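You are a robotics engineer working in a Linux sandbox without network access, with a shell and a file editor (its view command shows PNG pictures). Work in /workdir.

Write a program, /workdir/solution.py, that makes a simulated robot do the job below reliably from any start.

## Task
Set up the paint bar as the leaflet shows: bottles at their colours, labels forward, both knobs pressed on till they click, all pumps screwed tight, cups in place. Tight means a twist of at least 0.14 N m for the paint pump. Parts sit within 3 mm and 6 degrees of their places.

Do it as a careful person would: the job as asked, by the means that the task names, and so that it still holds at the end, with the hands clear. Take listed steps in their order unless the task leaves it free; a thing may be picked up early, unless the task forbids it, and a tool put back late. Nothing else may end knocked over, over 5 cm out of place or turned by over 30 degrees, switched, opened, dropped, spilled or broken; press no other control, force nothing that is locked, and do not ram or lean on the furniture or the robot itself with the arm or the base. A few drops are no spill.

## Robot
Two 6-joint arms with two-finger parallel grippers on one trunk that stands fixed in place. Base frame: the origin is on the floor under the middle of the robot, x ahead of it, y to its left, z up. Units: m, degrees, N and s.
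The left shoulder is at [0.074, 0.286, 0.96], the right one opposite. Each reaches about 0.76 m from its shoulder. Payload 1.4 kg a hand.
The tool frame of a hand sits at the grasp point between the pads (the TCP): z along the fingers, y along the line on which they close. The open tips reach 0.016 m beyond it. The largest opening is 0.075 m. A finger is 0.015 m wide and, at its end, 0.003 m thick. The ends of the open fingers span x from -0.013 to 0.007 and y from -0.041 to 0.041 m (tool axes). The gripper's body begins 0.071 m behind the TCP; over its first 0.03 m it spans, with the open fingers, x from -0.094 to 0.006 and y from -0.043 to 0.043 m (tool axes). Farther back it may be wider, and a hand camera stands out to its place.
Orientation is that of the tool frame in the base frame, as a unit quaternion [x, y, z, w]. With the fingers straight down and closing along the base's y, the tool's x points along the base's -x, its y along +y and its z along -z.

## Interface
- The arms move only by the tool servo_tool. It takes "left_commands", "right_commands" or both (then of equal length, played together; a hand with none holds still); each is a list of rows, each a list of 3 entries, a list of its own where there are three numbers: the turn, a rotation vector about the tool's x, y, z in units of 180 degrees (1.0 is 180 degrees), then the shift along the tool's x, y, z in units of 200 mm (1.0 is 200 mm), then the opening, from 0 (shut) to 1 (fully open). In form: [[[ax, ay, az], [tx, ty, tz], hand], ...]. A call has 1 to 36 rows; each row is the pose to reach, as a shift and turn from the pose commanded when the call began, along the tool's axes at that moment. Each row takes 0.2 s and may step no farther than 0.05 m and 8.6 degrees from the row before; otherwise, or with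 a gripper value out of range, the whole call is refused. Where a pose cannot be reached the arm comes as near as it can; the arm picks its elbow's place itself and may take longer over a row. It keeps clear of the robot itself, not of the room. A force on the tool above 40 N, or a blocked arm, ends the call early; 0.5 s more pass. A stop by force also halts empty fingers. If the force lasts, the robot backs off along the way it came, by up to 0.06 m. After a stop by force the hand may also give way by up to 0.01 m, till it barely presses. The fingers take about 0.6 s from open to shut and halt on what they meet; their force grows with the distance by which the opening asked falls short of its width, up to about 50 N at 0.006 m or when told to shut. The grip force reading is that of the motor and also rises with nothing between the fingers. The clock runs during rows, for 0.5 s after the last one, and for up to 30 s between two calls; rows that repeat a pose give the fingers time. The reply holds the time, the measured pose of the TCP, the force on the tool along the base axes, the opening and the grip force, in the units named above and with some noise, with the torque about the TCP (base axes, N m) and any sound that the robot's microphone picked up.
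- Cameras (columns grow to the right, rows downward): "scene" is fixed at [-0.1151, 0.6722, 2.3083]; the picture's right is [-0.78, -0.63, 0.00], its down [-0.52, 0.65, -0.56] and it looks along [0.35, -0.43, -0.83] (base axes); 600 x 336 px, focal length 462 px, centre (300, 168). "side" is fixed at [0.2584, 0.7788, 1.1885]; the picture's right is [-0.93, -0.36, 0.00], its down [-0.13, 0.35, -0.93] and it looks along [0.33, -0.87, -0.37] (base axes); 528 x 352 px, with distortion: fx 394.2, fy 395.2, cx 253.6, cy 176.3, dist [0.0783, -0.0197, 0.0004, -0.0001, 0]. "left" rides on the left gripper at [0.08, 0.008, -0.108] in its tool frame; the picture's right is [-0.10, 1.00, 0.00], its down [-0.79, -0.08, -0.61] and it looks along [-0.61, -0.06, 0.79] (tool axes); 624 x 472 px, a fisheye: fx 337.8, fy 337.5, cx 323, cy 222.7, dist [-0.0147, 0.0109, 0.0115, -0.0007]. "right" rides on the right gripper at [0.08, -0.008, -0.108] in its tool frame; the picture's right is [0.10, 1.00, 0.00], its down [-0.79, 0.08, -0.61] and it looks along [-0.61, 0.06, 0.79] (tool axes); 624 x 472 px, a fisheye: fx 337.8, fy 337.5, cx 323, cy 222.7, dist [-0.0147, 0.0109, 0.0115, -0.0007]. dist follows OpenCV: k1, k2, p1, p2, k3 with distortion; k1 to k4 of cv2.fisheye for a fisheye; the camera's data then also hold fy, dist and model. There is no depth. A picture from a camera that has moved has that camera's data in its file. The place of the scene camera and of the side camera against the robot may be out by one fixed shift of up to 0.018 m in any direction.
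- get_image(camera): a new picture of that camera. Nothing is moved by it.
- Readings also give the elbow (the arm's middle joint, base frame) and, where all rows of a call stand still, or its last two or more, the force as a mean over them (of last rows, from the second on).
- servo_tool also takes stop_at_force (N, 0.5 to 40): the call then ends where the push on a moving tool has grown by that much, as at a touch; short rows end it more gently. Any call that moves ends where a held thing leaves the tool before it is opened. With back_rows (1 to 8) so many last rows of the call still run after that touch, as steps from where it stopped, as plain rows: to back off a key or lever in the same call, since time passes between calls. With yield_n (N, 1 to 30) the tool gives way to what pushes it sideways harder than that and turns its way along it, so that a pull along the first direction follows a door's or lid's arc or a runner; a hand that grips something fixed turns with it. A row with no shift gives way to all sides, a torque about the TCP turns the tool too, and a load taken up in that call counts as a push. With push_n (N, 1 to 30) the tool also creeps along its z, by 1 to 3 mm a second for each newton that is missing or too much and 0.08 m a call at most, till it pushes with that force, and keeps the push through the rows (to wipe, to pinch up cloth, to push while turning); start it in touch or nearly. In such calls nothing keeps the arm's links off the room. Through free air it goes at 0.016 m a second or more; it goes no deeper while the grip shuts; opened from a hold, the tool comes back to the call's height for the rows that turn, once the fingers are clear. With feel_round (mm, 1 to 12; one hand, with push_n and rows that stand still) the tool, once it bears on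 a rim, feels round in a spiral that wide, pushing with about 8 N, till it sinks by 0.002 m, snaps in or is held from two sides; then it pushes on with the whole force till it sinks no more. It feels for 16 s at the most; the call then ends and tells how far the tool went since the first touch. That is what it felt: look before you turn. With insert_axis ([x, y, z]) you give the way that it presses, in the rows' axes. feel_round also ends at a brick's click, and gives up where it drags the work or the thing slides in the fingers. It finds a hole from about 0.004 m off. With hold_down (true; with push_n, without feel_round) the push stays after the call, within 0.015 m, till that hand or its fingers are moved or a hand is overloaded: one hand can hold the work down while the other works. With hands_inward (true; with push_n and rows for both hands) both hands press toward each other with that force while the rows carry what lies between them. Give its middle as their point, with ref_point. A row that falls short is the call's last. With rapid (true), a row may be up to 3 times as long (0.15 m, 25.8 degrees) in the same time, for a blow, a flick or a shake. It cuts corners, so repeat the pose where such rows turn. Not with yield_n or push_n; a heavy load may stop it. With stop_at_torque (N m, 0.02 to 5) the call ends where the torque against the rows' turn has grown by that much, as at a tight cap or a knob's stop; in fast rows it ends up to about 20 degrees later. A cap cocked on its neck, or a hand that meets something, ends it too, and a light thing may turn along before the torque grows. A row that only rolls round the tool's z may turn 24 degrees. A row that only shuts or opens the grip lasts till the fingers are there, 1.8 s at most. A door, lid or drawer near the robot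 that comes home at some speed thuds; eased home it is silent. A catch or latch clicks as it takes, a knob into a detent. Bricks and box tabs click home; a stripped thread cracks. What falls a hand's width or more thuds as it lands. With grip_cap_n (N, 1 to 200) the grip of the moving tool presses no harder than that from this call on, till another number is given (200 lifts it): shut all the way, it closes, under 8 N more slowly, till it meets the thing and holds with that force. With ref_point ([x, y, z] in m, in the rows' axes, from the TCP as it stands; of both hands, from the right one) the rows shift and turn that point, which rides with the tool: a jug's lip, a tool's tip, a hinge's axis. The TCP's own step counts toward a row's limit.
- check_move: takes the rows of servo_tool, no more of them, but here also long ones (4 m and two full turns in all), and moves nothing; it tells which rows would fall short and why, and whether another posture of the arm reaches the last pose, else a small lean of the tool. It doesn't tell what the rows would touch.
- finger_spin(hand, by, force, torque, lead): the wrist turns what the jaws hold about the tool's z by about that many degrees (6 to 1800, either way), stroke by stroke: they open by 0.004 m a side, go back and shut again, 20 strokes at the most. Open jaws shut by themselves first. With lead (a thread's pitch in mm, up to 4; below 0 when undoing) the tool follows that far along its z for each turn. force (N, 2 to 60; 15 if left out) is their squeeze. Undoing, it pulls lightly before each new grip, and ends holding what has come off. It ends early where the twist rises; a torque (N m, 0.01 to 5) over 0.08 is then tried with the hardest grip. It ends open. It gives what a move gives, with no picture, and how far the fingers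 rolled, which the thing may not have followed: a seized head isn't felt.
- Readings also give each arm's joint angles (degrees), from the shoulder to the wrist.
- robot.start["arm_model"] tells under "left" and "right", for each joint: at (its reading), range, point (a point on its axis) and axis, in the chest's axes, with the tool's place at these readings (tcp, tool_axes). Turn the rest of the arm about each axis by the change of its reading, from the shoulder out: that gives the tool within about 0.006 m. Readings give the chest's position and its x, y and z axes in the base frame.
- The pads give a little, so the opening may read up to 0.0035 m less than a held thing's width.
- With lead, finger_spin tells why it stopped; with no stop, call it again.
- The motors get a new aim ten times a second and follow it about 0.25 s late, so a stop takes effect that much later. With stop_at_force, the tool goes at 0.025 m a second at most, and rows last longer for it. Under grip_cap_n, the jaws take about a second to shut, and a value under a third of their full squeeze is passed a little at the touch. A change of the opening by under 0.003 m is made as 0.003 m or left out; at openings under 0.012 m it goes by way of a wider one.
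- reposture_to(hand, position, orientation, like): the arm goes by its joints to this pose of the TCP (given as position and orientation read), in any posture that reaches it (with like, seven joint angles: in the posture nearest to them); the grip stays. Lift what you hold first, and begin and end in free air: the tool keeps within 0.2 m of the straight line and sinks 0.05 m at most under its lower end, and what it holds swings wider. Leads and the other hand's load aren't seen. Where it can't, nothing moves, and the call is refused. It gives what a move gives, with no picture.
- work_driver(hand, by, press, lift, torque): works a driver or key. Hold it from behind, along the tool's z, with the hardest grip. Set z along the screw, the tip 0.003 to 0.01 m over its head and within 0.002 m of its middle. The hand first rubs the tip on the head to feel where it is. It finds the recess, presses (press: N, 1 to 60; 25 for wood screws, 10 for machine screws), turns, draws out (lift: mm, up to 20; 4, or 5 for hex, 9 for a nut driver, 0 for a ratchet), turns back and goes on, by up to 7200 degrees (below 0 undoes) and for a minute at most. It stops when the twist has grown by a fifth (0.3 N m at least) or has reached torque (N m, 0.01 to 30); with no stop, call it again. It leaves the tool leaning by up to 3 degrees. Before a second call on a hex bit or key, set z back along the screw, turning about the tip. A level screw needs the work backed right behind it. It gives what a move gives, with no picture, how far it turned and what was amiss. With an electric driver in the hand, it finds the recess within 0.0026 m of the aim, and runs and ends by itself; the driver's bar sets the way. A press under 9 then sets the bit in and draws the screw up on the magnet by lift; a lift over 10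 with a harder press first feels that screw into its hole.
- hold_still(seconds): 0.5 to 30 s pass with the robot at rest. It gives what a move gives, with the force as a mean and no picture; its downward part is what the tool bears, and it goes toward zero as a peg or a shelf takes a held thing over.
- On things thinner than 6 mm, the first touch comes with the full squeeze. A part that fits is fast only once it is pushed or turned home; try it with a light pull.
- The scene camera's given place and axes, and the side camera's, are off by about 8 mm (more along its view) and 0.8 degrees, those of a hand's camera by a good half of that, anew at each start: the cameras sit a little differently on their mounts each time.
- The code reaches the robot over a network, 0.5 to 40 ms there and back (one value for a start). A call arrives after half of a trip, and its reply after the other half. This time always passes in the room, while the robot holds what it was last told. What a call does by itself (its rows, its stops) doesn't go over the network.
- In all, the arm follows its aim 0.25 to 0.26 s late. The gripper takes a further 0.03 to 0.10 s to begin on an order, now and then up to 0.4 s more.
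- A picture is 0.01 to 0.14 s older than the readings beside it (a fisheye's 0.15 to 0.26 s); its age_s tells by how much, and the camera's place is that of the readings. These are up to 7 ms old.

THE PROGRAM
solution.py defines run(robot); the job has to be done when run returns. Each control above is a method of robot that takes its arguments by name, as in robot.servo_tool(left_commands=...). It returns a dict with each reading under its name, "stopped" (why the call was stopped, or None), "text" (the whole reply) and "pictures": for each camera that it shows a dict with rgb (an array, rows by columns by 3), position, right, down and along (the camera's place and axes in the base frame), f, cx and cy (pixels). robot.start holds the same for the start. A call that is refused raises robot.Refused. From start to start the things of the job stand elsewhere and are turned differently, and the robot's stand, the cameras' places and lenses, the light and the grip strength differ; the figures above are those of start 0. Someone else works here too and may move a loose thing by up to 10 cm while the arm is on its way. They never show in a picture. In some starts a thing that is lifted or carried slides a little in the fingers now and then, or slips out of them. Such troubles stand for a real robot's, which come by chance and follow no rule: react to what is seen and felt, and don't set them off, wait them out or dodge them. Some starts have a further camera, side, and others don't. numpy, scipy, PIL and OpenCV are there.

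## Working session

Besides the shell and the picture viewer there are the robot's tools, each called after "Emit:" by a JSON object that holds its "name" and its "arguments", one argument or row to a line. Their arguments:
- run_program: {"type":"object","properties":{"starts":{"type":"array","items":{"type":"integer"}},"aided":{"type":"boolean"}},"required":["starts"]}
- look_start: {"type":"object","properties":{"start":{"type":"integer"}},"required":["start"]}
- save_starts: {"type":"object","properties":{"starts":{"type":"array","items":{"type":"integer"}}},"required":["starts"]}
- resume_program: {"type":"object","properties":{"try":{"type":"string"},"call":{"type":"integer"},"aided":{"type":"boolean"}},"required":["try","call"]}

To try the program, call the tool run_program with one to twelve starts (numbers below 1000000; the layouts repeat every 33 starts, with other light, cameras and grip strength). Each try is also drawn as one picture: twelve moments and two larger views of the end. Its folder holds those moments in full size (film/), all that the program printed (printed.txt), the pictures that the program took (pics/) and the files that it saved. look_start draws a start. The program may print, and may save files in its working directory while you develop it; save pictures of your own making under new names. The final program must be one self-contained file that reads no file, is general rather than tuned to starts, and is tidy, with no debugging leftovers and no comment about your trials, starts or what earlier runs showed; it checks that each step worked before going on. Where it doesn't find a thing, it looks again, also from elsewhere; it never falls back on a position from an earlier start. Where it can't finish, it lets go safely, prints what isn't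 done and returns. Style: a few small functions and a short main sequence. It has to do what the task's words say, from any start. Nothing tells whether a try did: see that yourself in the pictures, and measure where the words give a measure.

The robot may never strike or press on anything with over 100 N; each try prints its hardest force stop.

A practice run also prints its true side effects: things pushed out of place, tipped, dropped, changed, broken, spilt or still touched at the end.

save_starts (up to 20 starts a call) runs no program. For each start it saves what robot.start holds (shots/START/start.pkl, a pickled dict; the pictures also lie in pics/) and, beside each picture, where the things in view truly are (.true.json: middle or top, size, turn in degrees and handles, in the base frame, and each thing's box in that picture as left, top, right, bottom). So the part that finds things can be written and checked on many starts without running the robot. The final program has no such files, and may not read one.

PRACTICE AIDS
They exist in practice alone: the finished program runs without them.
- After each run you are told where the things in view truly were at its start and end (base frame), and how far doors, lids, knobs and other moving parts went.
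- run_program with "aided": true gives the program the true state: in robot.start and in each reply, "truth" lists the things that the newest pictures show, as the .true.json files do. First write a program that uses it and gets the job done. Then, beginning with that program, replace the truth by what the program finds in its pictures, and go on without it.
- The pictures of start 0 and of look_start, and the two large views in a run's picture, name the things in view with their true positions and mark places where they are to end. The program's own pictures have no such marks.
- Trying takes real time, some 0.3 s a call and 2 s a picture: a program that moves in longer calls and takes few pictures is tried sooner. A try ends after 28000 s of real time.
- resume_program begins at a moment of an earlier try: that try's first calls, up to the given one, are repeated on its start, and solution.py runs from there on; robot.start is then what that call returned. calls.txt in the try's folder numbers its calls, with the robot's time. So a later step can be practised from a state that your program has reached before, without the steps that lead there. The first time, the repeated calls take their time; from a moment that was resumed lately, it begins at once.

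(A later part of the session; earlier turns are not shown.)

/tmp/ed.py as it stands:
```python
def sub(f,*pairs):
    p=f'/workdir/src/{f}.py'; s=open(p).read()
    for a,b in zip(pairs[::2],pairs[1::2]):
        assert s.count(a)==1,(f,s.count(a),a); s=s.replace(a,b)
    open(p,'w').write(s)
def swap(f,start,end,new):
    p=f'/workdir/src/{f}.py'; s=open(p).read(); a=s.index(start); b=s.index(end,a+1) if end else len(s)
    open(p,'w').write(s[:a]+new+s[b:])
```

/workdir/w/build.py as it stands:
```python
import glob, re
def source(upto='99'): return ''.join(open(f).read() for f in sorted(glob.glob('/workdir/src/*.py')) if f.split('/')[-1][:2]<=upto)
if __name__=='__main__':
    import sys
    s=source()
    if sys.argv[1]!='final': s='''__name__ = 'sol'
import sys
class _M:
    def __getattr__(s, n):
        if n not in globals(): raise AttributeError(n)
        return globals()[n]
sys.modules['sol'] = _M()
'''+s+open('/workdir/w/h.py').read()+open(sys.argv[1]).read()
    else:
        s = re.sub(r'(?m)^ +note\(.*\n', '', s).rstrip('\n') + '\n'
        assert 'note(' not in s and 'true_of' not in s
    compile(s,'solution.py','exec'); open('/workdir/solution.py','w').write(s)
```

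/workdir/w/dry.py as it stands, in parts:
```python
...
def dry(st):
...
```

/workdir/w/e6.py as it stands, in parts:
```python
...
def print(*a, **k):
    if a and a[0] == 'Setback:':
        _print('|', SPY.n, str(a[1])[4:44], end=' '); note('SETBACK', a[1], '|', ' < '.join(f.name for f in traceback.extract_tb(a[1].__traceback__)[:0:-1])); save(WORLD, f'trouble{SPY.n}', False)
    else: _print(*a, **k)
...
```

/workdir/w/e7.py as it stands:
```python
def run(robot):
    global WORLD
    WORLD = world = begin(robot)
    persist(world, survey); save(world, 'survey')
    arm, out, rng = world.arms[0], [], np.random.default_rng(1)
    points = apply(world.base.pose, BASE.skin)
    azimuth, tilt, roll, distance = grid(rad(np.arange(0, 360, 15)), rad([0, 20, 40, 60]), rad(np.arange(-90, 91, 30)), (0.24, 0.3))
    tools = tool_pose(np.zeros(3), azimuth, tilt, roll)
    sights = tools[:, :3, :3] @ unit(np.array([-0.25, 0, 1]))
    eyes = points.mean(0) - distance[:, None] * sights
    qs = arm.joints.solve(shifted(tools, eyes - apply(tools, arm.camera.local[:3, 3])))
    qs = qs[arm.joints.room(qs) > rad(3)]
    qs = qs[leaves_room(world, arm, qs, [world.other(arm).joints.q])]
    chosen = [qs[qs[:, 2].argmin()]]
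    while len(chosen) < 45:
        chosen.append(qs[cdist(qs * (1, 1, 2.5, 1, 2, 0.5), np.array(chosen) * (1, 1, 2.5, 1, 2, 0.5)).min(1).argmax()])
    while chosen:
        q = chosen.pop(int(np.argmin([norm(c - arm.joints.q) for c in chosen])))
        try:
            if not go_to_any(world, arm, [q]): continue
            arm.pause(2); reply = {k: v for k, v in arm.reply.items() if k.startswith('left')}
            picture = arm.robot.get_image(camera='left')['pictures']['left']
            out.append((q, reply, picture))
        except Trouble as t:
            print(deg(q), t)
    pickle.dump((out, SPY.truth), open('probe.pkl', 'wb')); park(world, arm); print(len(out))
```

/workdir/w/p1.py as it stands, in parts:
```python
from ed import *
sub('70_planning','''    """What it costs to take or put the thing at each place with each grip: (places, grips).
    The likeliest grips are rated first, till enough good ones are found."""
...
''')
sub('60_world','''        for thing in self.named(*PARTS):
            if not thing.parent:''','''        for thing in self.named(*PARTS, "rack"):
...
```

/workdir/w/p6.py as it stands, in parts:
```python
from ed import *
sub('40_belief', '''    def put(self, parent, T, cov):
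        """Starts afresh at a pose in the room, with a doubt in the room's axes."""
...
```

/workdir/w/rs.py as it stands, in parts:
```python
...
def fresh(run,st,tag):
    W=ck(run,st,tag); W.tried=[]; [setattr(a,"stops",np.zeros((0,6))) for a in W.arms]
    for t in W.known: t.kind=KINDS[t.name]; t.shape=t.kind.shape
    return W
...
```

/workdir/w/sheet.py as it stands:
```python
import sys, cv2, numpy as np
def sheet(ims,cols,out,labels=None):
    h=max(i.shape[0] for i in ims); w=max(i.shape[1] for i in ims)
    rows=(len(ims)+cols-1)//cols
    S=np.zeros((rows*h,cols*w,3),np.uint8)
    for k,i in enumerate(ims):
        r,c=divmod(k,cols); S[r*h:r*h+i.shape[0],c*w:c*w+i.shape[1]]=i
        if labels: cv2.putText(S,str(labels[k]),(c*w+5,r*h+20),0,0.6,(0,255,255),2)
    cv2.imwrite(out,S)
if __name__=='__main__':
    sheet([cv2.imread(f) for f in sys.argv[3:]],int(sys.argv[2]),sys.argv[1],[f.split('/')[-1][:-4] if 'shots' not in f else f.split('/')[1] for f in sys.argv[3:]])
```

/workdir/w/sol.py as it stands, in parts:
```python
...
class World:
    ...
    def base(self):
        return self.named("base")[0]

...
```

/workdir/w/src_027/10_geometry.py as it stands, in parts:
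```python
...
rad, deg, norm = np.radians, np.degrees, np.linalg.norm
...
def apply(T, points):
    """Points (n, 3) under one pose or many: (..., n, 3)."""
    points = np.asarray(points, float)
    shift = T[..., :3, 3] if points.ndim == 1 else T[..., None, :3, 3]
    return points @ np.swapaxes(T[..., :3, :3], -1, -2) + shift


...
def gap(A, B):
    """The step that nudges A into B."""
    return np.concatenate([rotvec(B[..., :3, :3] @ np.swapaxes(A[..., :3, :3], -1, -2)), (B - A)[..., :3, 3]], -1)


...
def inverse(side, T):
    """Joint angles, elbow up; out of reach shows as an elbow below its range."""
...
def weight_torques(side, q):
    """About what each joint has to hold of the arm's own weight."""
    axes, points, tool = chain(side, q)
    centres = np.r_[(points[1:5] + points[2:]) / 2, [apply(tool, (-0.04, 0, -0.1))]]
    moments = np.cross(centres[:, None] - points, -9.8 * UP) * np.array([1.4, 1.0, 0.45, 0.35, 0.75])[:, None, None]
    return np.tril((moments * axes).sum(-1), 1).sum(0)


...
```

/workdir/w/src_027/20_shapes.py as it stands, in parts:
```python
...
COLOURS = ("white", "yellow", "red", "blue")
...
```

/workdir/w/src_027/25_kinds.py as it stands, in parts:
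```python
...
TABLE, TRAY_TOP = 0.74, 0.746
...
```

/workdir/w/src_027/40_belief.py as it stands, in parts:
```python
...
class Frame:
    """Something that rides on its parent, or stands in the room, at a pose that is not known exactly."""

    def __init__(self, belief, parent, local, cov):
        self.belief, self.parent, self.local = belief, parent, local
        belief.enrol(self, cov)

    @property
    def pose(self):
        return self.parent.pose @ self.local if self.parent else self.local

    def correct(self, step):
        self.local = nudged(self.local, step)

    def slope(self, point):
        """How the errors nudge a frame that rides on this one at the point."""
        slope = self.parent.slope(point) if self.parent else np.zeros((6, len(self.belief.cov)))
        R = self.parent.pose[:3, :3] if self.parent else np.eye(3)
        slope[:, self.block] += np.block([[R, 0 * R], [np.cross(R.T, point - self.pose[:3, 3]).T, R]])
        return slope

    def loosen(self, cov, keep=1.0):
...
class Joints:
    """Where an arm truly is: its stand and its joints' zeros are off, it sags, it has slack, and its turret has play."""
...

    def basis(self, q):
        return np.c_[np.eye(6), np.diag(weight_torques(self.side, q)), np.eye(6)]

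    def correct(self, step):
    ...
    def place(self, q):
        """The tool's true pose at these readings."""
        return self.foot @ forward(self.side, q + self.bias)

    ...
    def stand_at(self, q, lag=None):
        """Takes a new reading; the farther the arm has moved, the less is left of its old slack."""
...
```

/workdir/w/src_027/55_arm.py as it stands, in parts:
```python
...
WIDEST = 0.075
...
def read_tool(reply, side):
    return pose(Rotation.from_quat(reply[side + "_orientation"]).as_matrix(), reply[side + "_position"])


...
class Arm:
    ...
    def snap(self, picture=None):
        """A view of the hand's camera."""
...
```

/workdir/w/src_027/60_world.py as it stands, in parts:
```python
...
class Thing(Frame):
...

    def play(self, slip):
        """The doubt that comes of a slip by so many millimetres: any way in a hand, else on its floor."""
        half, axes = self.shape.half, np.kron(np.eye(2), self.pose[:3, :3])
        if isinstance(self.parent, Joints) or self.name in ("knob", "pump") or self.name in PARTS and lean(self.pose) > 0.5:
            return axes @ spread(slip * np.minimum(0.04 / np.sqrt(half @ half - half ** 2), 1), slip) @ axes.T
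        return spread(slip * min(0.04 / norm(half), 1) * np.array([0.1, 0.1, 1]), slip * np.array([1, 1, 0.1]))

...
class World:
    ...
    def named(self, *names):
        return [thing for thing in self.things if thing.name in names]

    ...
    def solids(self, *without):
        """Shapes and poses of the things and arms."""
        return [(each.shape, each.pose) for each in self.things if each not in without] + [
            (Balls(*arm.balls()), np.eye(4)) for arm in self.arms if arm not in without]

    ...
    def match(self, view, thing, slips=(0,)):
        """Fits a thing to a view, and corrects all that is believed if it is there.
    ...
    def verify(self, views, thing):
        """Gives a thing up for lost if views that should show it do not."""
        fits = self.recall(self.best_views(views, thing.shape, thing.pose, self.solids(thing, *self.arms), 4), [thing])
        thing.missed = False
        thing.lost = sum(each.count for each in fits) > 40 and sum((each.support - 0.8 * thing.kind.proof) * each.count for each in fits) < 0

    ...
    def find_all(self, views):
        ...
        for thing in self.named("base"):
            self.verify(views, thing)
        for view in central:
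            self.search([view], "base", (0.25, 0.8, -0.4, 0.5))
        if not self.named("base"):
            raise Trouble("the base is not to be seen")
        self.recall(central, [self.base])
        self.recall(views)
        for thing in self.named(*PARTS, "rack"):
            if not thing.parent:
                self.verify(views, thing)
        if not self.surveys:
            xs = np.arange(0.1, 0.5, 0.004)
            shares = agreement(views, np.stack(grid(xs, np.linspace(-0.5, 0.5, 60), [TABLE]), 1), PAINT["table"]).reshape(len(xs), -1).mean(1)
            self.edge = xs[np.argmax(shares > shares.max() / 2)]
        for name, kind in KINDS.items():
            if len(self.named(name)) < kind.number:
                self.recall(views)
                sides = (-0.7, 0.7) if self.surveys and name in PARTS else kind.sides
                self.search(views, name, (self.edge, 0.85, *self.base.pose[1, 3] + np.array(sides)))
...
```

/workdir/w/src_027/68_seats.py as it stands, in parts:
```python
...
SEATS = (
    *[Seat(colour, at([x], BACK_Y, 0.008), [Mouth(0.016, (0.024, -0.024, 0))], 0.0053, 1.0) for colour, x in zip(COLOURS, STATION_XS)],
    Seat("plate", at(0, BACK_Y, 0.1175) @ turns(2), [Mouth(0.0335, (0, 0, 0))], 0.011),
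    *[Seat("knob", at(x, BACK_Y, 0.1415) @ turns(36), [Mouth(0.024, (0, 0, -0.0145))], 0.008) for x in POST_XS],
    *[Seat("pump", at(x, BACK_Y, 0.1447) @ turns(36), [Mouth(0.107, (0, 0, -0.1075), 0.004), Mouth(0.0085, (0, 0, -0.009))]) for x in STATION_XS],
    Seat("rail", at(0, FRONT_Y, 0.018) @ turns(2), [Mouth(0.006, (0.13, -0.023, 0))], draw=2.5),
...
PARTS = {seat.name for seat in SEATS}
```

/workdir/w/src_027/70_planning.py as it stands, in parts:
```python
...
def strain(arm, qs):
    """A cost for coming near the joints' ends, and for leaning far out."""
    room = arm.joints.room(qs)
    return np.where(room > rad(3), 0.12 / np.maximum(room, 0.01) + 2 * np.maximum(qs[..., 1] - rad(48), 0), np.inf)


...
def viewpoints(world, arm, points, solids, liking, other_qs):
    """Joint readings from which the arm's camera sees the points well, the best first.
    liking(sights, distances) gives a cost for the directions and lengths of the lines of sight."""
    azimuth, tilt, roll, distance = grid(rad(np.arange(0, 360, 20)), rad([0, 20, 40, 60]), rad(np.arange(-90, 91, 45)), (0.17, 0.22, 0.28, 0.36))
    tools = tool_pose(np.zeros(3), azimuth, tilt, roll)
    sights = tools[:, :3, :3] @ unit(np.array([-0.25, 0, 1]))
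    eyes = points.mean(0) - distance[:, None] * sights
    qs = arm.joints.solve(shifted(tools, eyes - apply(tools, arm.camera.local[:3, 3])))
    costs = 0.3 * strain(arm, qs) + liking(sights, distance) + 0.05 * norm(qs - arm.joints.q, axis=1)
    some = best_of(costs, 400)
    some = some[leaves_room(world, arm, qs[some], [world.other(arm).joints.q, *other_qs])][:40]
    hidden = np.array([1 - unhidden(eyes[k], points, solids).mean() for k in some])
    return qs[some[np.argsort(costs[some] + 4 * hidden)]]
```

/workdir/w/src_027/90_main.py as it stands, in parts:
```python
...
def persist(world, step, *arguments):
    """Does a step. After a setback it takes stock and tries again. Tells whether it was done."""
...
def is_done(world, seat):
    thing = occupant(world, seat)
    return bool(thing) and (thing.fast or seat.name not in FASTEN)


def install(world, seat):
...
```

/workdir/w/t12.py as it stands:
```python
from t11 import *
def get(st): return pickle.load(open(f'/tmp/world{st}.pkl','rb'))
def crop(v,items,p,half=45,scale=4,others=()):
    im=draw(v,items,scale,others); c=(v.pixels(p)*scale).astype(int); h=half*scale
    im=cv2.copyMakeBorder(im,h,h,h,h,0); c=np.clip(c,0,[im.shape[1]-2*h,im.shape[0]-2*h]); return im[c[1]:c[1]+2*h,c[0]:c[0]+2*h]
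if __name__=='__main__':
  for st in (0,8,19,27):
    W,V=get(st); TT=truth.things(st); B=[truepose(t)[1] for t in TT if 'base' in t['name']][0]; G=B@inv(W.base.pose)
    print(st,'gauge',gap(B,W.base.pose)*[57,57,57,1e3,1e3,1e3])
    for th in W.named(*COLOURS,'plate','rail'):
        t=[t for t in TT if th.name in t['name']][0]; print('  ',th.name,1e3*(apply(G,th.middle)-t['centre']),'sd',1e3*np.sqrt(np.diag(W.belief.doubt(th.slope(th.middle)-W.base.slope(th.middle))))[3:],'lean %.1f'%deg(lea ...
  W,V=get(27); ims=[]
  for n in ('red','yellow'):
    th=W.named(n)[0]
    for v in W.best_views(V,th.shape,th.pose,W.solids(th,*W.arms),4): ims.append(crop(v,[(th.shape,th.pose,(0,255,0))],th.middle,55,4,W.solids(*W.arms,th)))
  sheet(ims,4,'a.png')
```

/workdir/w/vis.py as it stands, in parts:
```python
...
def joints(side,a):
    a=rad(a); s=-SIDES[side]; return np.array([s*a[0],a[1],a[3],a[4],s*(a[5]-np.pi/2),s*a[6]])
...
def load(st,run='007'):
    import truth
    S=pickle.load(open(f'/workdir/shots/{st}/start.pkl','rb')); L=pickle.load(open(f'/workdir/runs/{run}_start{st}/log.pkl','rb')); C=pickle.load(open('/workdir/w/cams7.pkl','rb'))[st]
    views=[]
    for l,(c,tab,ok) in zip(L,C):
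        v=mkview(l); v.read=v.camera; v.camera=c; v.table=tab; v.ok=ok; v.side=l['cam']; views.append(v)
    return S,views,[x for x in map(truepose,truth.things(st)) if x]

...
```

```bash
cd /workdir/w; cat dry.py; cat h.py | head -120; cat ed.py
```

```text
# kinematic dry run, no pictures
from t12 import *
import vis
class Dry:
    Refused=KeyboardInterrupt
    def __init__(s,W): s.W=W; s.t=0; s.n=0; s.st={a.side:[forward(a.side,a.joints.q),a.width] for a in W.arms}; s.width=None; s.twist=0
    def reply(s):
        r={'stopped':None}
        for k,(T,w) in s.st.items(): r.update({k+'_position':T[:3,3],k+'_orientation':Rotation.from_matrix(T[:3,:3]).as_quat(),k+'_width':w,k+'_contact_force':[0,0,0],k+'_ft_torque':[0,0,s.twist],k+'_grasp_force':0,'heard':'snap'})
        return r
    def servo_tool(s,**k):
        for side in SIDES:
            if rows:=k.get(side+'_commands'):
                assert len(rows)<=36; P=np.array([np.eye(4)]+[pose(Rotation.from_rotvec(np.pi*np.array(r[0])).as_matrix(),0.2*np.array(r[1])) for r in rows]); g=gap(P[:-1],P[1:])
                assert norm(g[:,:3],axis=1).max()<rad(8.6) and norm(g[:,3:],axis=1).max()<0.05,(deg(norm(g[:,:3],axis=1).max()),norm(g[:,3:],axis=1).max())
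                s.st[side]=[s.st[side][0]@P[-1],rows[-1][2]*WIDEST or s.width]; s.t+=0.5+0.2*len(rows); s.n+=1
        return s.reply()
vis.STIFFNESS=vis.STIFFNESS*1e3; vis.SLACK=vis.SLACK*1e-3; vis.SLACK_GAIN=vis.SLACK_GAIN*0; vis.true_of=lambda *a:0; vis.note=lambda *a:0
HOOK=[]
def dry(st):
    W=get(st)[0] if isinstance(st,int) else ck(*st); R=Dry(W)
    W.setbacks=0; W.tried=[]
    for a in W.arms: a.stops=np.zeros((0,6)); a.heard=[]; a.robot=R; a.order,a.slack,a.trim=a.joints.q,np.zeros(6),np.zeros(6)
    for t in W.things: t.kind=KINDS[t.name]; t.shape=t.kind.shape; t.missed=False; t.fast=False
    def look(arm,*things):
        R.t+=0.7
        for t in things:
            if t.name in FACES: t.signs=np.eye(len(t.signs))[0]*2
        return list(things)
    W.look=look; return W,R
_reach=reach_for
def reach_for(world,plan,thing):
    plan.arm.robot.width=plan.grip['width']; OUT.append('%s:%s%.1f/t%d/w%d'%(thing.name[:2],plan.arm.side[0],plan.cost,deg(np.arccos(-(thing.pose@plan.grip['pose'])[2,2])),1e3*plan.grip['width'])); _reach(world,plan,thing)
vis.reach_for=reach_for; OUT=[]
_turn=turn_once
def turn_once(world,pump):
    z=pump.local[2,3]; _turn(world,pump); OUT[-1]='(%s%d)'%(OUT[-1][3],round((z-pump.local[2,3])/PITCH*360)); pump.fast=pump.local[2,3]<0.1447-0.0058
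vis.turn_once=turn_once
if __name__=='__main__':
    for st in sys.argv[1:]:
        W,R=dry(int(st) if st.isdigit() else st.split(':')); t=time.time(); OUT.clear()
        for seat in SEATS:
            try:
                W.tried=[]
                if not is_done(W,seat): install(W,seat)
            except Trouble as e:
                OUT.append(str(e).upper()); import traceback; OUT.append('<'.join(f.name for f in traceback.extract_tb(e.__traceback__)[:0:-1])); l,W.look=W.look,None; rb=[a.robot for a in W.arms]; [setattr(a,'robot',None) for a in W.arms]; pickle.dump(W,open(f'/tmp/dry{len(OUT)}.pkl','wb')) if 0 else None; W.look=l; [setattr(a,'robot',R) for a in W.arms]
                if HOOK: HOOK[0](W,e)
                for a in W.arms:
                    if a.load: a.load.put(W.base,W.base.pose@seat.poses[0],spread(1,1))
                    a.load=None; a.joints.stand_at(posture(a,*SURVEY[-1])); a.order=a.joints.q; R.st[a.side][0]=forward(a.side,a.order)
        print(st,' '.join(OUT),'| sim %.0f s, %d calls, cpu %.0f'%(R.t,R.n,time.time()-t),flush=True)


# ---- dev harness
import os, pickle, time, sys, traceback
np.set_printoptions(suppress=True, linewidth=170, precision=1)
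for _v in list(globals().values()):
    if isinstance(_v, type) and _v.__module__ == '<run_path>': _v.__module__ = 'sol'
START = int(os.getcwd().split('start')[-1].split('_')[0])
class Spy:
    def __init__(s, robot, n=0): s.r, s.start, s.n, s.t, s.truth, s.f = robot, robot.start, n, robot.start.get('t', 0), robot.start.get('truth', []), open('log.txt', 'w')
    def __getattr__(s, name):
        if name == 'Refused': return s.r.Refused
        def call(**k):
            r = getattr(s.r, name)(**k); s.n += 1; s.t = r.get('t', s.t); s.last = r
            if r.get('truth'): s.truth = r['truth']
            side = 'left' if 'left_commands' in k or k.get('hand') == 'left' else 'right'
            if name == 'servo_tool': FR.append((side, k[side + '_commands'], read_tool(r, side), r.get('stopped'), r[side + '_contact_force'], r[side + '_ft_torque'], dict(CTX)))
            if name == 'get_image': s.f.write(f"{s.n} pic {k['camera']}\n")
            else:
                extra = ' '.join(l for l in r['text'].split('\n') if l and not l.startswith(('left', 'right', 'chest', 't:', 'truth', '{', ' ', 'stopped')))[:400]
                s.f.write(f"{s.n} t={s.t:.1f} {name[:6]} {side[0]} rows={len(k.get(side + '_commands', []))} {({a: b for a, b in k.items() if 'commands' not in a}) or ''} p={1e3 * np.array(r[side + '_position'])} F={r[side + '_contact_force']} M={r[side + '_ft_torque']} w={1e3 * r[side + '_width']:.1f} {(r.get('stopped') or '')[:70]} {extra}\n")
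            s.f.flush(); return r
        return call
def say(*a):
    print(*a); SPY.f.write('## ' + ' '.join(map(str, a)) + '\n')
def note(*a): SPY.f.write('#  ' + ' '.join(map(str, a)) + '\n')
def save(world, tag, loud=True):
    for a in world.arms: a.robot = None
    pickle.dump((world, SPY.n), open(f'ck_{tag}.pkl', 'wb'))
    for a in world.arms: a.robot = SPY
    pickle.dump(FR, open('fr.pkl', 'wb')); note(f'[{tag}] call {SPY.n} t={SPY.t:.0f} cpu={time.process_time():.0f}')
    if loud: print(f'{tag[:2]}{SPY.n}', end=' ')
def begin(robot):
    """A fresh world, or the one saved at the moment that is resumed (named in /workdir/w/resume.txt)."""
    global SPY
    if robot.start.get('t', 0) < 1:
        SPY = Spy(robot); FR.append({s: read_tool(robot.start, s) for s in SIDES}); return World(SPY)
    class U(pickle.Unpickler):
        def find_class(s, m, n): return globals()[n] if n in globals() and not m.startswith(('numpy', 'scipy')) else super().find_class(m, n)
    world, n = U(open(dict(l.split() for l in open('/workdir/w/resume.txt'))[str(START)], 'rb')).load(); SPY = Spy(robot, n)
    world.tried = []; [setattr(a, "stops", np.zeros((0, 6))) for a in world.arms]
    for a in world.arms: a.robot = SPY
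    for t in world.known: t.kind = KINDS[t.name]; t.shape = t.kind.shape
    return world
def true_of(world, thing):
    """The truth entry nearest to a thing, and the belief's error against the base (mm, base axes)."""
    B = [t for t in SPY.truth if 'base' in t['name']]
    m = [t for t in SPY.truth if thing.name in t['name'] and (thing.name != 'cup' or 'rail' not in t['name'])]
    if not B or not m: return None
    TB = at(*B[0]['centre'][:2], B[0]['foot_top_z'][0], rad(B[0]['yaw'])); mine = apply(inv(world.base.pose), thing.middle)
    t = min(m, key=lambda t: norm(apply(inv(TB), np.array(t['centre'])) - mine)); c = apply(inv(TB), np.array(t['centre']))
    return f"{thing.name} true {1e3 * c} yaw {wrap(t['yaw'] - B[0]['yaw'], 360):.0f} tilt {t['tilt']} z {t['foot_top_z']} | mine {1e3 * mine} yaw {deg(heading(inv(world.base.pose) @ thing.pose)):.1f} tilt {deg(lean(thing.pose)):.1f}"
_match, _look, FOUND = World.match, World.look, []
def _m(self, view, thing, slips=(0,)):
    global VIEW; VIEW = view; before = thing.pose; f = _match(self, view, thing, slips); FOUND.append((thing, f, before)); return f
def _l(self, arm, *things):
    FOUND.clear(); state = pickle.dumps([(t.name, t.pose, self.belief.doubt(t.slope(t.pose[:3, 3]) - arm.camera.slope(t.pose[:3, 3]))) for t in self.things]); r = _look(self, arm, *things); v = VIEW
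    pickle.dump((v.rgb, v.free, v.dist, v.focal, v.middle, v.table, v.camera, [(t.name, t.pose) for t in self.things], state, [(b.centres, b.radii) for b, _ in v.screens], arm.pose, arm.width), open(f'v_{SPY.n}.pkl', 'wb'))
    note('look', SPY.n, arm.side[0], ' '.join('%s %.2f/%d%s(%.0f)' % (t.name[:3], f.support, f.count, '' if t.proved_by(f) else '!', 1e3 * norm(gap(b, f.pose)[3:])) for t, f, b in FOUND if f.count and (t in things or t.missed or t.parent)))
    return r
World.match, World.look = _m, _l
_follow, FR, CTX = Arm.follow, [], {}
def _f(self, path, pace=0.04, push=None, spot=None):
    CTX.update(load=self.load and (self.load.name, self.load.local), push=push, aim=path[-1]); n = SPY.n
    try: _follow(self, path, pace, push, spot)
    finally:
        CTX.clear(); g = gap(forward(self.side, path[-1]), forward(self.side, self.joints.q))
        if SPY.n > n: SPY.f.seek(SPY.f.tell() - 1); SPY.f.write(f" err={1e3 * g[3:]} {deg(norm(g[:3])):.1f} {'' if push is None else 'P%s' % push}\n")
Arm.follow = _f
def sub(f,*pairs):
    p=f'/workdir/src/{f}.py'; s=open(p).read()
    for a,b in zip(pairs[::2],pairs[1::2]):
        assert s.count(a)==1,(f,s.count(a),a); s=s.replace(a,b)
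    open(p,'w').write(s)
def swap(f,start,end,new):
    p=f'/workdir/src/{f}.py'; s=open(p).read(); a=s.index(start); b=s.index(end,a+1) if end else len(s)
    open(p,'w').write(s[:a]+new+s[b:])
```

```bash
cd /workdir/w; cat > /tmp/p.py <<'E'
from ed import *
sub('40_belief','''    def basis(self, q):
        return np.c_[np.eye(6), np.diag(weight_torques(self.side, q)), np.eye(6)]
''','''    def overreach(self, q):
        """An arm whose wrist is far off its zero reads the less truly, the more it is stretched out."""
        return (self.errors[3] / rad(5)) ** 4 * np.maximum(rad(60) - q[..., 2], 0)

    def basis(self, q):
        slacks = 1 + min(12 * self.overreach(q), 12) * np.array([0, 1, 1, 1, 0, 0])
        return np.c_[np.eye(6), np.diag(weight_torques(self.side, q)), np.diag(slacks)]
''')
sub('70_planning','''    costs = 0.3 * strain(arm, qs) + liking''','''    costs = 0.3 * strain(arm, qs) + 3 * arm.joints.overreach(qs) + liking''')
E
python /tmp/p.py
cat > t106.py <<'E'
from rs import *
import vis
np.set_printoptions(linewidth=220,suppress=True,precision=1)
out,truth=pickle.load(open('../runs/029_start103/probe.pkl','rb')); orig=Joints.overreach
for mode in (0,1):
    Joints.overreach=orig if mode else (lambda s,q:0*q[...,2])
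    W=fresh(29,103,'survey'); arm=W.arms[0]; B0=W.base.pose; res=[]
    for q,r,p in out:
        qm=inverse('left',read_tool(r,'left')); arm.joints.stand_at(qm); arm.width=WIDEST; v=arm.snap(p); v.screens=W.solids(arm,*W.things); b=W.base.pose
        f=W.match(v,W.base,(0,3,10)); res.append('%d:%.2f(%.1f)'%(deg(qm[2]),f.support,1e3*norm(gap(b,W.base.pose)[3:])))
    print(' '.join(res)); print(1e3*gap(B0,W.base.pose)[3:],deg(arm.joints.errors))
E
python t106.py
```

```text
68:0.56(0.2) 72:0.56(0.1) 41:0.09(0.0) 38:0.61(4.4) 36:0.63(0.8) 45:0.57(5.8) 71:0.62(1.0) 83:0.63(0.8) 95:0.57(0.2) 110:0.61(0.3) 100:0.62(0.1) 90:0.68(0.2) 107:0.54(0.2) 121:0.53(0.1) 137:0.59(0.2) 121:0.55(0.0) 110:0.55(0.1) 91:0.57(0.2) 61:0.54(0.3) 67:0.59(0.1) 85:0.52(0.1) 93:0.58(0.1) 109:0.63(0.1) 114:0.63(0.1) 88:0.60(0.2) 73:0.56(0.1) 48:0.63(4.4) 57:0.65(0.8) 42:0.62(3.7) 47:0.63(2.3) 83:0.61(1.3) 115:0.63(0.5) 136:0.66(0.1) 131:0.59(0.2) 147:0.63(0.1) 147:0.60(0.1) 126:0.59(0.1) 109:0.50(0.3) 39:0.06(0.0) 59:0.65(0.4) 107:0.57(0.4) 130:0.58(0.1) 145:0.61(0.1) 131:0.61(0.1)
[-0.2 -0.2  0.6] [ 0.4 -0.1 -0.1  8.1  1.2 -0.7  0.   0.   0.   0.4  0.6  0.  -0.  -0.  -0.1 -0.1  0.  -0. ]
68:0.56(0.2) 72:0.56(0.1) 41:0.55(0.0) 38:0.60(0.1) 36:0.63(0.0) 45:0.57(0.1) 71:0.60(0.2) 83:0.63(0.1) 95:0.57(0.0) 110:0.60(0.0) 100:0.62(0.0) 90:0.67(0.0) 107:0.55(0.0) 121:0.53(0.0) 137:0.59(0.0) 121:0.54(0.0) 110:0.54(0.0) 91:0.57(0.1) 61:0.54(0.0) 67:0.59(0.0) 85:0.51(0.0) 93:0.59(0.0) 109:0.63(0.1) 114:0.63(0.0) 88:0.60(0.0) 73:0.56(0.0) 48:0.63(0.0) 57:0.68(0.0) 42:0.61(0.0) 47:0.63(0.0) 83:0.61(0.0) 115:0.62(0.0) 136:0.66(0.0) 131:0.59(0.0) 147:0.63(0.0) 147:0.60(0.0) 126:0.59(0.0) 109:0.52(0.0) 39:0.08(0.0) 59:0.64(0.0) 107:0.58(0.1) 130:0.57(0.0) 145:0.60(0.0) 131:0.61(0.0)
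[-0.8  0.4  0.4] [ 0.4 -0.1  0.1  8.   1.2 -0.6  0.   0.   0.   0.4  0.5  0.  -0.  -0.  -0.1 -0.   0.   0. ]
```

```bash
cd /workdir/w; cat > /tmp/p.py <<'E'
from ed import *
sub('60_world','''        for thing in self.named(*PARTS, "rack"):
            if not thing.parent:
                self.verify(views, thing)
''','''        for thing in self.named(*PARTS, "rack"):
            if not thing.parent or thing.parent is self.base and thing.in_doubt:
                self.verify(views, thing)
''','''    def play(self, slip):
''','''    @property
    def in_doubt(self):
        """Whether it may have left its seat: it is small, not made fast, and was missed there."""
        return self.name in ("knob", "pump", "cup") and not self.fast and self.missed

    def play(self, slip):
''')
swap('90_main','def run(robot):',None,'''def undone(world):
    return [seat for seat in SEATS if not is_done(world, seat)]


def run(robot):
    world = World(robot)
    if persist(world, survey):
        for _ in range(len(SEATS) + 3):
            if not undone(world) or not persist(world, install, undone(world)[0]):
                break
    persist(world, free_hands)
    names = [seat.name for seat in undone(world)]
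    print("Not done: " + ", ".join(names) if names else "The paint bar is set up.")
''')
E
python /tmp/p.py
cat > t107.py <<'E'
# heights of carried routes
from dry import *
import dry as D
_travel=vis.travel; ROWS=[]
def travel(world,arm,goal):
    if not arm.load: return _travel(world,arm,goal)
    paths=[]; f=arm.follow
    arm.follow=lambda p,*a,**k:(paths.append(p),f(p,*a,**k)); t0=arm.robot.t; load=arm.load
    try: _travel(world,arm,goal)
    finally: del arm.follow
    if paths:
        T=arm.joints.place(np.concatenate(paths))@load.local; low=apply(T,load.shape.skin)[...,2].min(1)-TABLE; x=apply(T,load.shape.centre)[:,0]-world.edge
        ROWS.append((load.name if load.name not in COLOURS else 'bottle',1e3*low[0],1e3*low[-1],1e3*low.mean(),1e3*low.max(),1e3*x[-1],1e3*x.mean(),1e3*x.min(),arm.robot.t-t0,len(paths)))
vis.travel=travel
tag=sys.argv[1]
for st in sys.argv[2:]:
    run,st=st.split(':'); W,R=dry((run,st,tag))
    for t in W.things: t.fast=bool(t.parent)
    for seat in SEATS:
        try:
            W.tried=[]
            if not is_done(W,seat): install(W,seat)
        except Trouble as e: print(st,seat.name,e); break
for name in dict.fromkeys(r[0] for r in ROWS):
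    a=np.array([r[1:] for r in ROWS if r[0]==name]); print(name,len(a),'low0 lowN mean max | xN xmean xmin | t legs'); print(' mean',a.mean(0).round(1)); print(' max ',a.max(0).round()); print(' maxes',np.sort(a[:,3]).round().astype(int).tolist())
E
ls -d ../runs/025*; timeout 570 python t107.py pump10 $(ls -d ../runs/025* | sed 's/.*start/25:/')
```

```text
../runs/025_start66
../runs/025_start70
../runs/025_start73
../runs/025_start76
../runs/025_start78
../runs/025_start79
../runs/025_start83
../runs/025_start89
../runs/025_start94
../runs/025_start95Traceback (most recent call last):
  File "/workdir/w/t107.py", line 17, in <module>
    run,st=st.split(':'); W,R=dry((run,st,tag))
                              ~~~^^^^^^^^^^^^^^
  File "/workdir/w/dry.py", line 21, in dry
    W=get(st)[0] if isinstance(st,int) else ck(*st); R=Dry(W)
                                            ~~^^^^^
  File "/workdir/w/vis.py", line 74, in ck
    W,n=U(open(f'/workdir/runs/{int(run):03d}_start{st}/ck_{tag}.pkl','rb')).load()
          ~~~~^^^^^^^^^^^^^^^^^^^^^^^^^^^^^^^^^^^^^^^^^^^^^^^^^^^^^^^^^^^^^
FileNotFoundError: [Errno 2] No such file or directory: '/workdir/runs/025_start73/ck_pump10.pkl'
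```

```bash
cd /workdir/w; ls ../runs/02[258]*/ck_pump10.pkl | sed -E 's/.*runs\/0([0-9]+)_start([0-9]+).*/\1:\2/' > /tmp/l.txt; cat /tmp/l.txt | tr '\n' ' '; time timeout 570 python t107.py pump10 $(tail -12 /tmp/l.txt)
```

```text
22:32 22:33 22:42 22:54 22:59 22:61 22:62 22:63 25:66 25:70 25:76 25:79 25:83 25:89 25:94 25:95 rail 12 low0 lowN mean max | xN xmean xmin | t legs
 mean [ 40.5  35.7 123.2 173.4  63.5  84.5  27.5   7.4   3.5]
 max  [ 44.  37. 170. 265.  70. 106.  42.   9.   5.]
 maxes [69, 95, 97, 99, 165, 204, 205, 212, 213, 223, 232, 265]
cup 48 low0 lowN mean max | xN xmean xmin | t legs
 mean [ 37.6  44.7  87.1 137.7  62.4  60.1  21.7   8.2   3.3]
 max  [ 42.  46. 146. 255.  72. 164.  55.  14.   6.]
 maxes [61, 61, 74, 81, 81, 83, 84, 85, 86, 87, 88, 91, 98, 104, 114, 119, 120, 124, 124, 126, 130, 132, 138, 139, 140, 141, 147, 149, 151, 151, 153, 153, 154, 157, 157, 158, 159, 162, 163, 168, 172, 175, 194, 213, 223, 236, 245, 255]
real	4m10.368s
user	4m8.326s
sys	0m0.473s
```

```bash
cd /workdir/w; cat lg.sh; bash lg.sh 21 22 1222 1234 | cut -c1-260; echo; bash lg.sh 21 25 1306 1316 | cut -c1-260; tail -3 ../runs/021_start22/printed.txt ../runs/021_start25/printed.txt | cut -c1-400
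```

```text
#!/bin/bash
# lg.sh run start from to
awk -v a=$3 -v b=$4 '{if ($1+0>0) n=$1+0; if (n>=a && n<=b) print}' /workdir/runs/$(printf %03d $((10#$1)))_start$2/log.txt | grep -v "rows=1  p" | grep -v " pic " | sed "s/servo_ //; s/left joints allow.*//; s/right joints allow.*//; s/ M=\[[^]]*\]/${M:+&}/; s/stop_at_force/saf/; s/  */ /g" | cut -c1-${W:-190}
# look 1222 l cup 0.50/37(0)
1223 t=1698.0 l rows=3 p=[457.4 233.2 775.1] F=[-1.1, 0.6, 1.0] w=52.8 err=[-0.3 0.7 0.2] 0.2 
1224 t=1699.9 l rows=1 {'grip_cap_n': 5} p=[460.4 232.3 775.8] F=[-0.5, 0.0, 0.6] w=35.3 
1225 t=1701.2 l rows=4 p=[461.2 232. 804.9] F=[-0.8, -1.4, -1.0] w=35.3 err=[ 0.7 -0.3 -1. ] 0.3 
# look 1227 l cup 0.64/27(1)
# width 35.3 cup true [-317. 59. 51.] yaw -1 tilt 0 z [0.774, 0.807] | mine [-316.7 62.5 51.3] yaw 82.8 tilt 0.5
1228 t=1704.6 l rows=7 p=[388.9 113.2 886.6] F=[0.4, -0.8, -0.1] w=22.7 stopped in row 6 (left hand): the held thing left the tool; the comman err=[13.5 11.3 -9.7] 3.2 
# SETBACK the left arm was stopped in row 6 (left hand): the held thing left the tool; the commanded pose is now the measured one | take_stop < play < follow < _f < travel < insert < install
# [trouble1228] call 1228 t=1705 cpu=101
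# look 1230 l cup 0.38/28!(5) whi 0.62/35(2) pla 0.13/57!(2) rai 0.13/16!(0) kno 0.34/30!(1) pum 0.48/73(3) pum 0.47/82(1)
1231 t=1706.3 l rows=2 p=[389.3 113.5 886.6] F=[-0.8, -0.7, 0.3] w=0.0 err=[-0.4 0.8 -0.5] 0.2 
1234 t=1708.8 r rows=6 p=[ 387. -404. 1004.1] F=[-0.8, 0.7, -0.1] w=74.9 err=[3.2 1.3 0.5] 0.8 

# look 1307 l cup 0.39/30!(1)
1308 t=1796.7 l rows=3 p=[459.6 409.9 786.2] F=[0.6, -0.1, 0.8] w=52.7 err=[-0.3 0.5 -0.3] 0.3 
1309 t=1799.0 l rows=1 {'grip_cap_n': 5} p=[458.1 409.4 784. ] F=[0.1, 0.1, 0.2] w=36.6 
1310 t=1802.2 l rows=4 p=[459.6 409.3 813.9] F=[0.0, 0.6, -0.6] w=0.0 stopped in row 4 (left hand): the held thing left the tool; the comman err=[ 1.4 -0.2 -0. ] 0.4 
# SETBACK the left arm was stopped in row 4 (left hand): the held thing left the tool; the commanded pose is now the measured one | take_stop < play < follow < _f < glide < take < take < fet
# [trouble1310] call 1310 t=1802 cpu=89
# SETBACK the left arm was stopped in row 1 (left hand): the held thing left the tool; the commanded pose is now the measured one | take_stop < play < pause < snap < snap < look < _l < take_
# [trouble1311] call 1311 t=1803 cpu=89
# look 1313 l cup 0.13/31!(2)
1314 t=1804.5 l rows=1 {'grip_cap_n': 200} p=[459.6 409.1 813.8] F=[-0.3, -0.2, -0.1] w=38.1 
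1315 t=1805.8 l rows=4 p=[455.9 378.8 842.9] F=[0.7, -0.2, 0.6] w=38.1 err=[ 0.3 -1.3 1.5] 0.4 
1316 t=1809.1 l rows=14 p=[ 266.3 473.9 1029.9] F=[0.2, -0.1, -0.4] w=38.1 err=[-0.5 0.3 -0.1] 0.6 tail: option used in invalid context -- 3
```

```bash
cd /workdir/w; cat > t108.py <<'E'
# collect the loaded routing problems of dry runs
from dry import *
import copy
_travel=vis.travel; CASES=[]
def travel(world,arm,goal):
    if arm.load:
        l,R=world.look,arm.robot; del world.look
        for a in world.arms: a.robot=None
        CASES.append(pickle.dumps((world,arm.side,goal))); world.look=l
        for a in world.arms: a.robot=R
    _travel(world,arm,goal)
vis.travel=travel
tag=sys.argv[1]
for st in sys.argv[3:]:
    run,st=st.split(':'); W,R=dry((run,st,tag))
    for t in W.things: t.fast=bool(t.parent)
    for seat in SEATS:
        try:
            W.tried=[]
            if not is_done(W,seat): install(W,seat)
        except Trouble as e: print(st,seat.name,e); break
pickle.dump(CASES,open(sys.argv[2],'wb')); print(len(CASES))
E
sed -n 60,90p vis.py; cat t12.py | head -20
(timeout 570 python t108.py survey /tmp/cases_a.pkl 25:66 25:70 25:73 25:76 25:78 > /tmp/a.txt 2>&1 &  timeout 570 python t108.py survey /tmp/cases_b.pkl 25:79 25:83 25:89 25:94 25:95 > /tmp/b.txt 2>&1; wait); cat /tmp/a.txt /tmp/b.txt; ls -la /tmp/cases*
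```

```text
    for j,m,c in [(1,1.4,(P[:,1]+P[:,2])/2),(2,1.0,(P[:,2]+P[:,3])/2),(3,.45,(P[:,3]+P[:,4])/2),(4,.35,P[:,4]),(5,.75,(T@[-.04,0,-.1,1])[:,:3]),(5,load,T[:,:3,3])]:
        tau[:,:j+1]+=(np.cross(c[:,None]-P,[0,0,-9.8*m])*A).sum(2)[:,:j+1]
    return tau
def load(st,run='007'):
    import truth
    S=pickle.load(open(f'/workdir/shots/{st}/start.pkl','rb')); L=pickle.load(open(f'/workdir/runs/{run}_start{st}/log.pkl','rb')); C=pickle.load(open('/workdir/w/cams7.pkl','rb'))[st]
    views=[]
    for l,(c,tab,ok) in zip(L,C):
        v=mkview(l); v.read=v.camera; v.camera=c; v.table=tab; v.ok=ok; v.side=l['cam']; views.append(v)
    return S,views,[x for x in map(truepose,truth.things(st)) if x]

class U(pickle.Unpickler):
    def find_class(s,m,n): return globals()[n] if m in('sol','vis') else super().find_class(m,n)
def ck(run,st,tag):
    W,n=U(open(f'/workdir/runs/{int(run):03d}_start{st}/ck_{tag}.pkl','rb')).load()
    for t in W.known: t.kind=KINDS[t.name]; t.shape=t.kind.shape
    return W
from t11 import *
def get(st): return pickle.load(open(f'/tmp/world{st}.pkl','rb'))
def crop(v,items,p,half=45,scale=4,others=()):
    im=draw(v,items,scale,others); c=(v.pixels(p)*scale).astype(int); h=half*scale
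    im=cv2.copyMakeBorder(im,h,h,h,h,0); c=np.clip(c,0,[im.shape[1]-2*h,im.shape[0]-2*h]); return im[c[1]:c[1]+2*h,c[0]:c[0]+2*h]
if __name__=='__main__':
  for st in (0,8,19,27):
    W,V=get(st); TT=truth.things(st); B=[truepose(t)[1] for t in TT if 'base' in t['name']][0]; G=B@inv(W.base.pose)
    print(st,'gauge',gap(B,W.base.pose)*[57,57,57,1e3,1e3,1e3])
    for th in W.named(*COLOURS,'plate','rail'):
        t=[t for t in TT if th.name in t['name']][0]; print('  ',th.name,1e3*(apply(G,th.middle)-t['centre']),'sd',1e3*np.sqrt(np.diag(W.belief.doubt(th.slope(th.middle)-W.base.slope(th.middle))))[3:],'lean %.1f'%deg(lean(th.pose)))
  W,V=get(27); ims=[]
  for n in ('red','yellow'):
    th=W.named(n)[0]
    for v in W.best_views(V,th.shape,th.pose,W.solids(th,*W.arms),4): ims.append(crop(v,[(th.shape,th.pose,(0,255,0))],th.middle,55,4,W.solids(*W.arms,th)))
  sheet(ims,4,'a.png')
103
98
-rw-r--r-- 1 agent agent 49780332 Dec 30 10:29 /tmp/cases_a.pkl
-rw-r--r-- 1 agent agent 47360237 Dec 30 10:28 /tmp/cases_b.pkl
```

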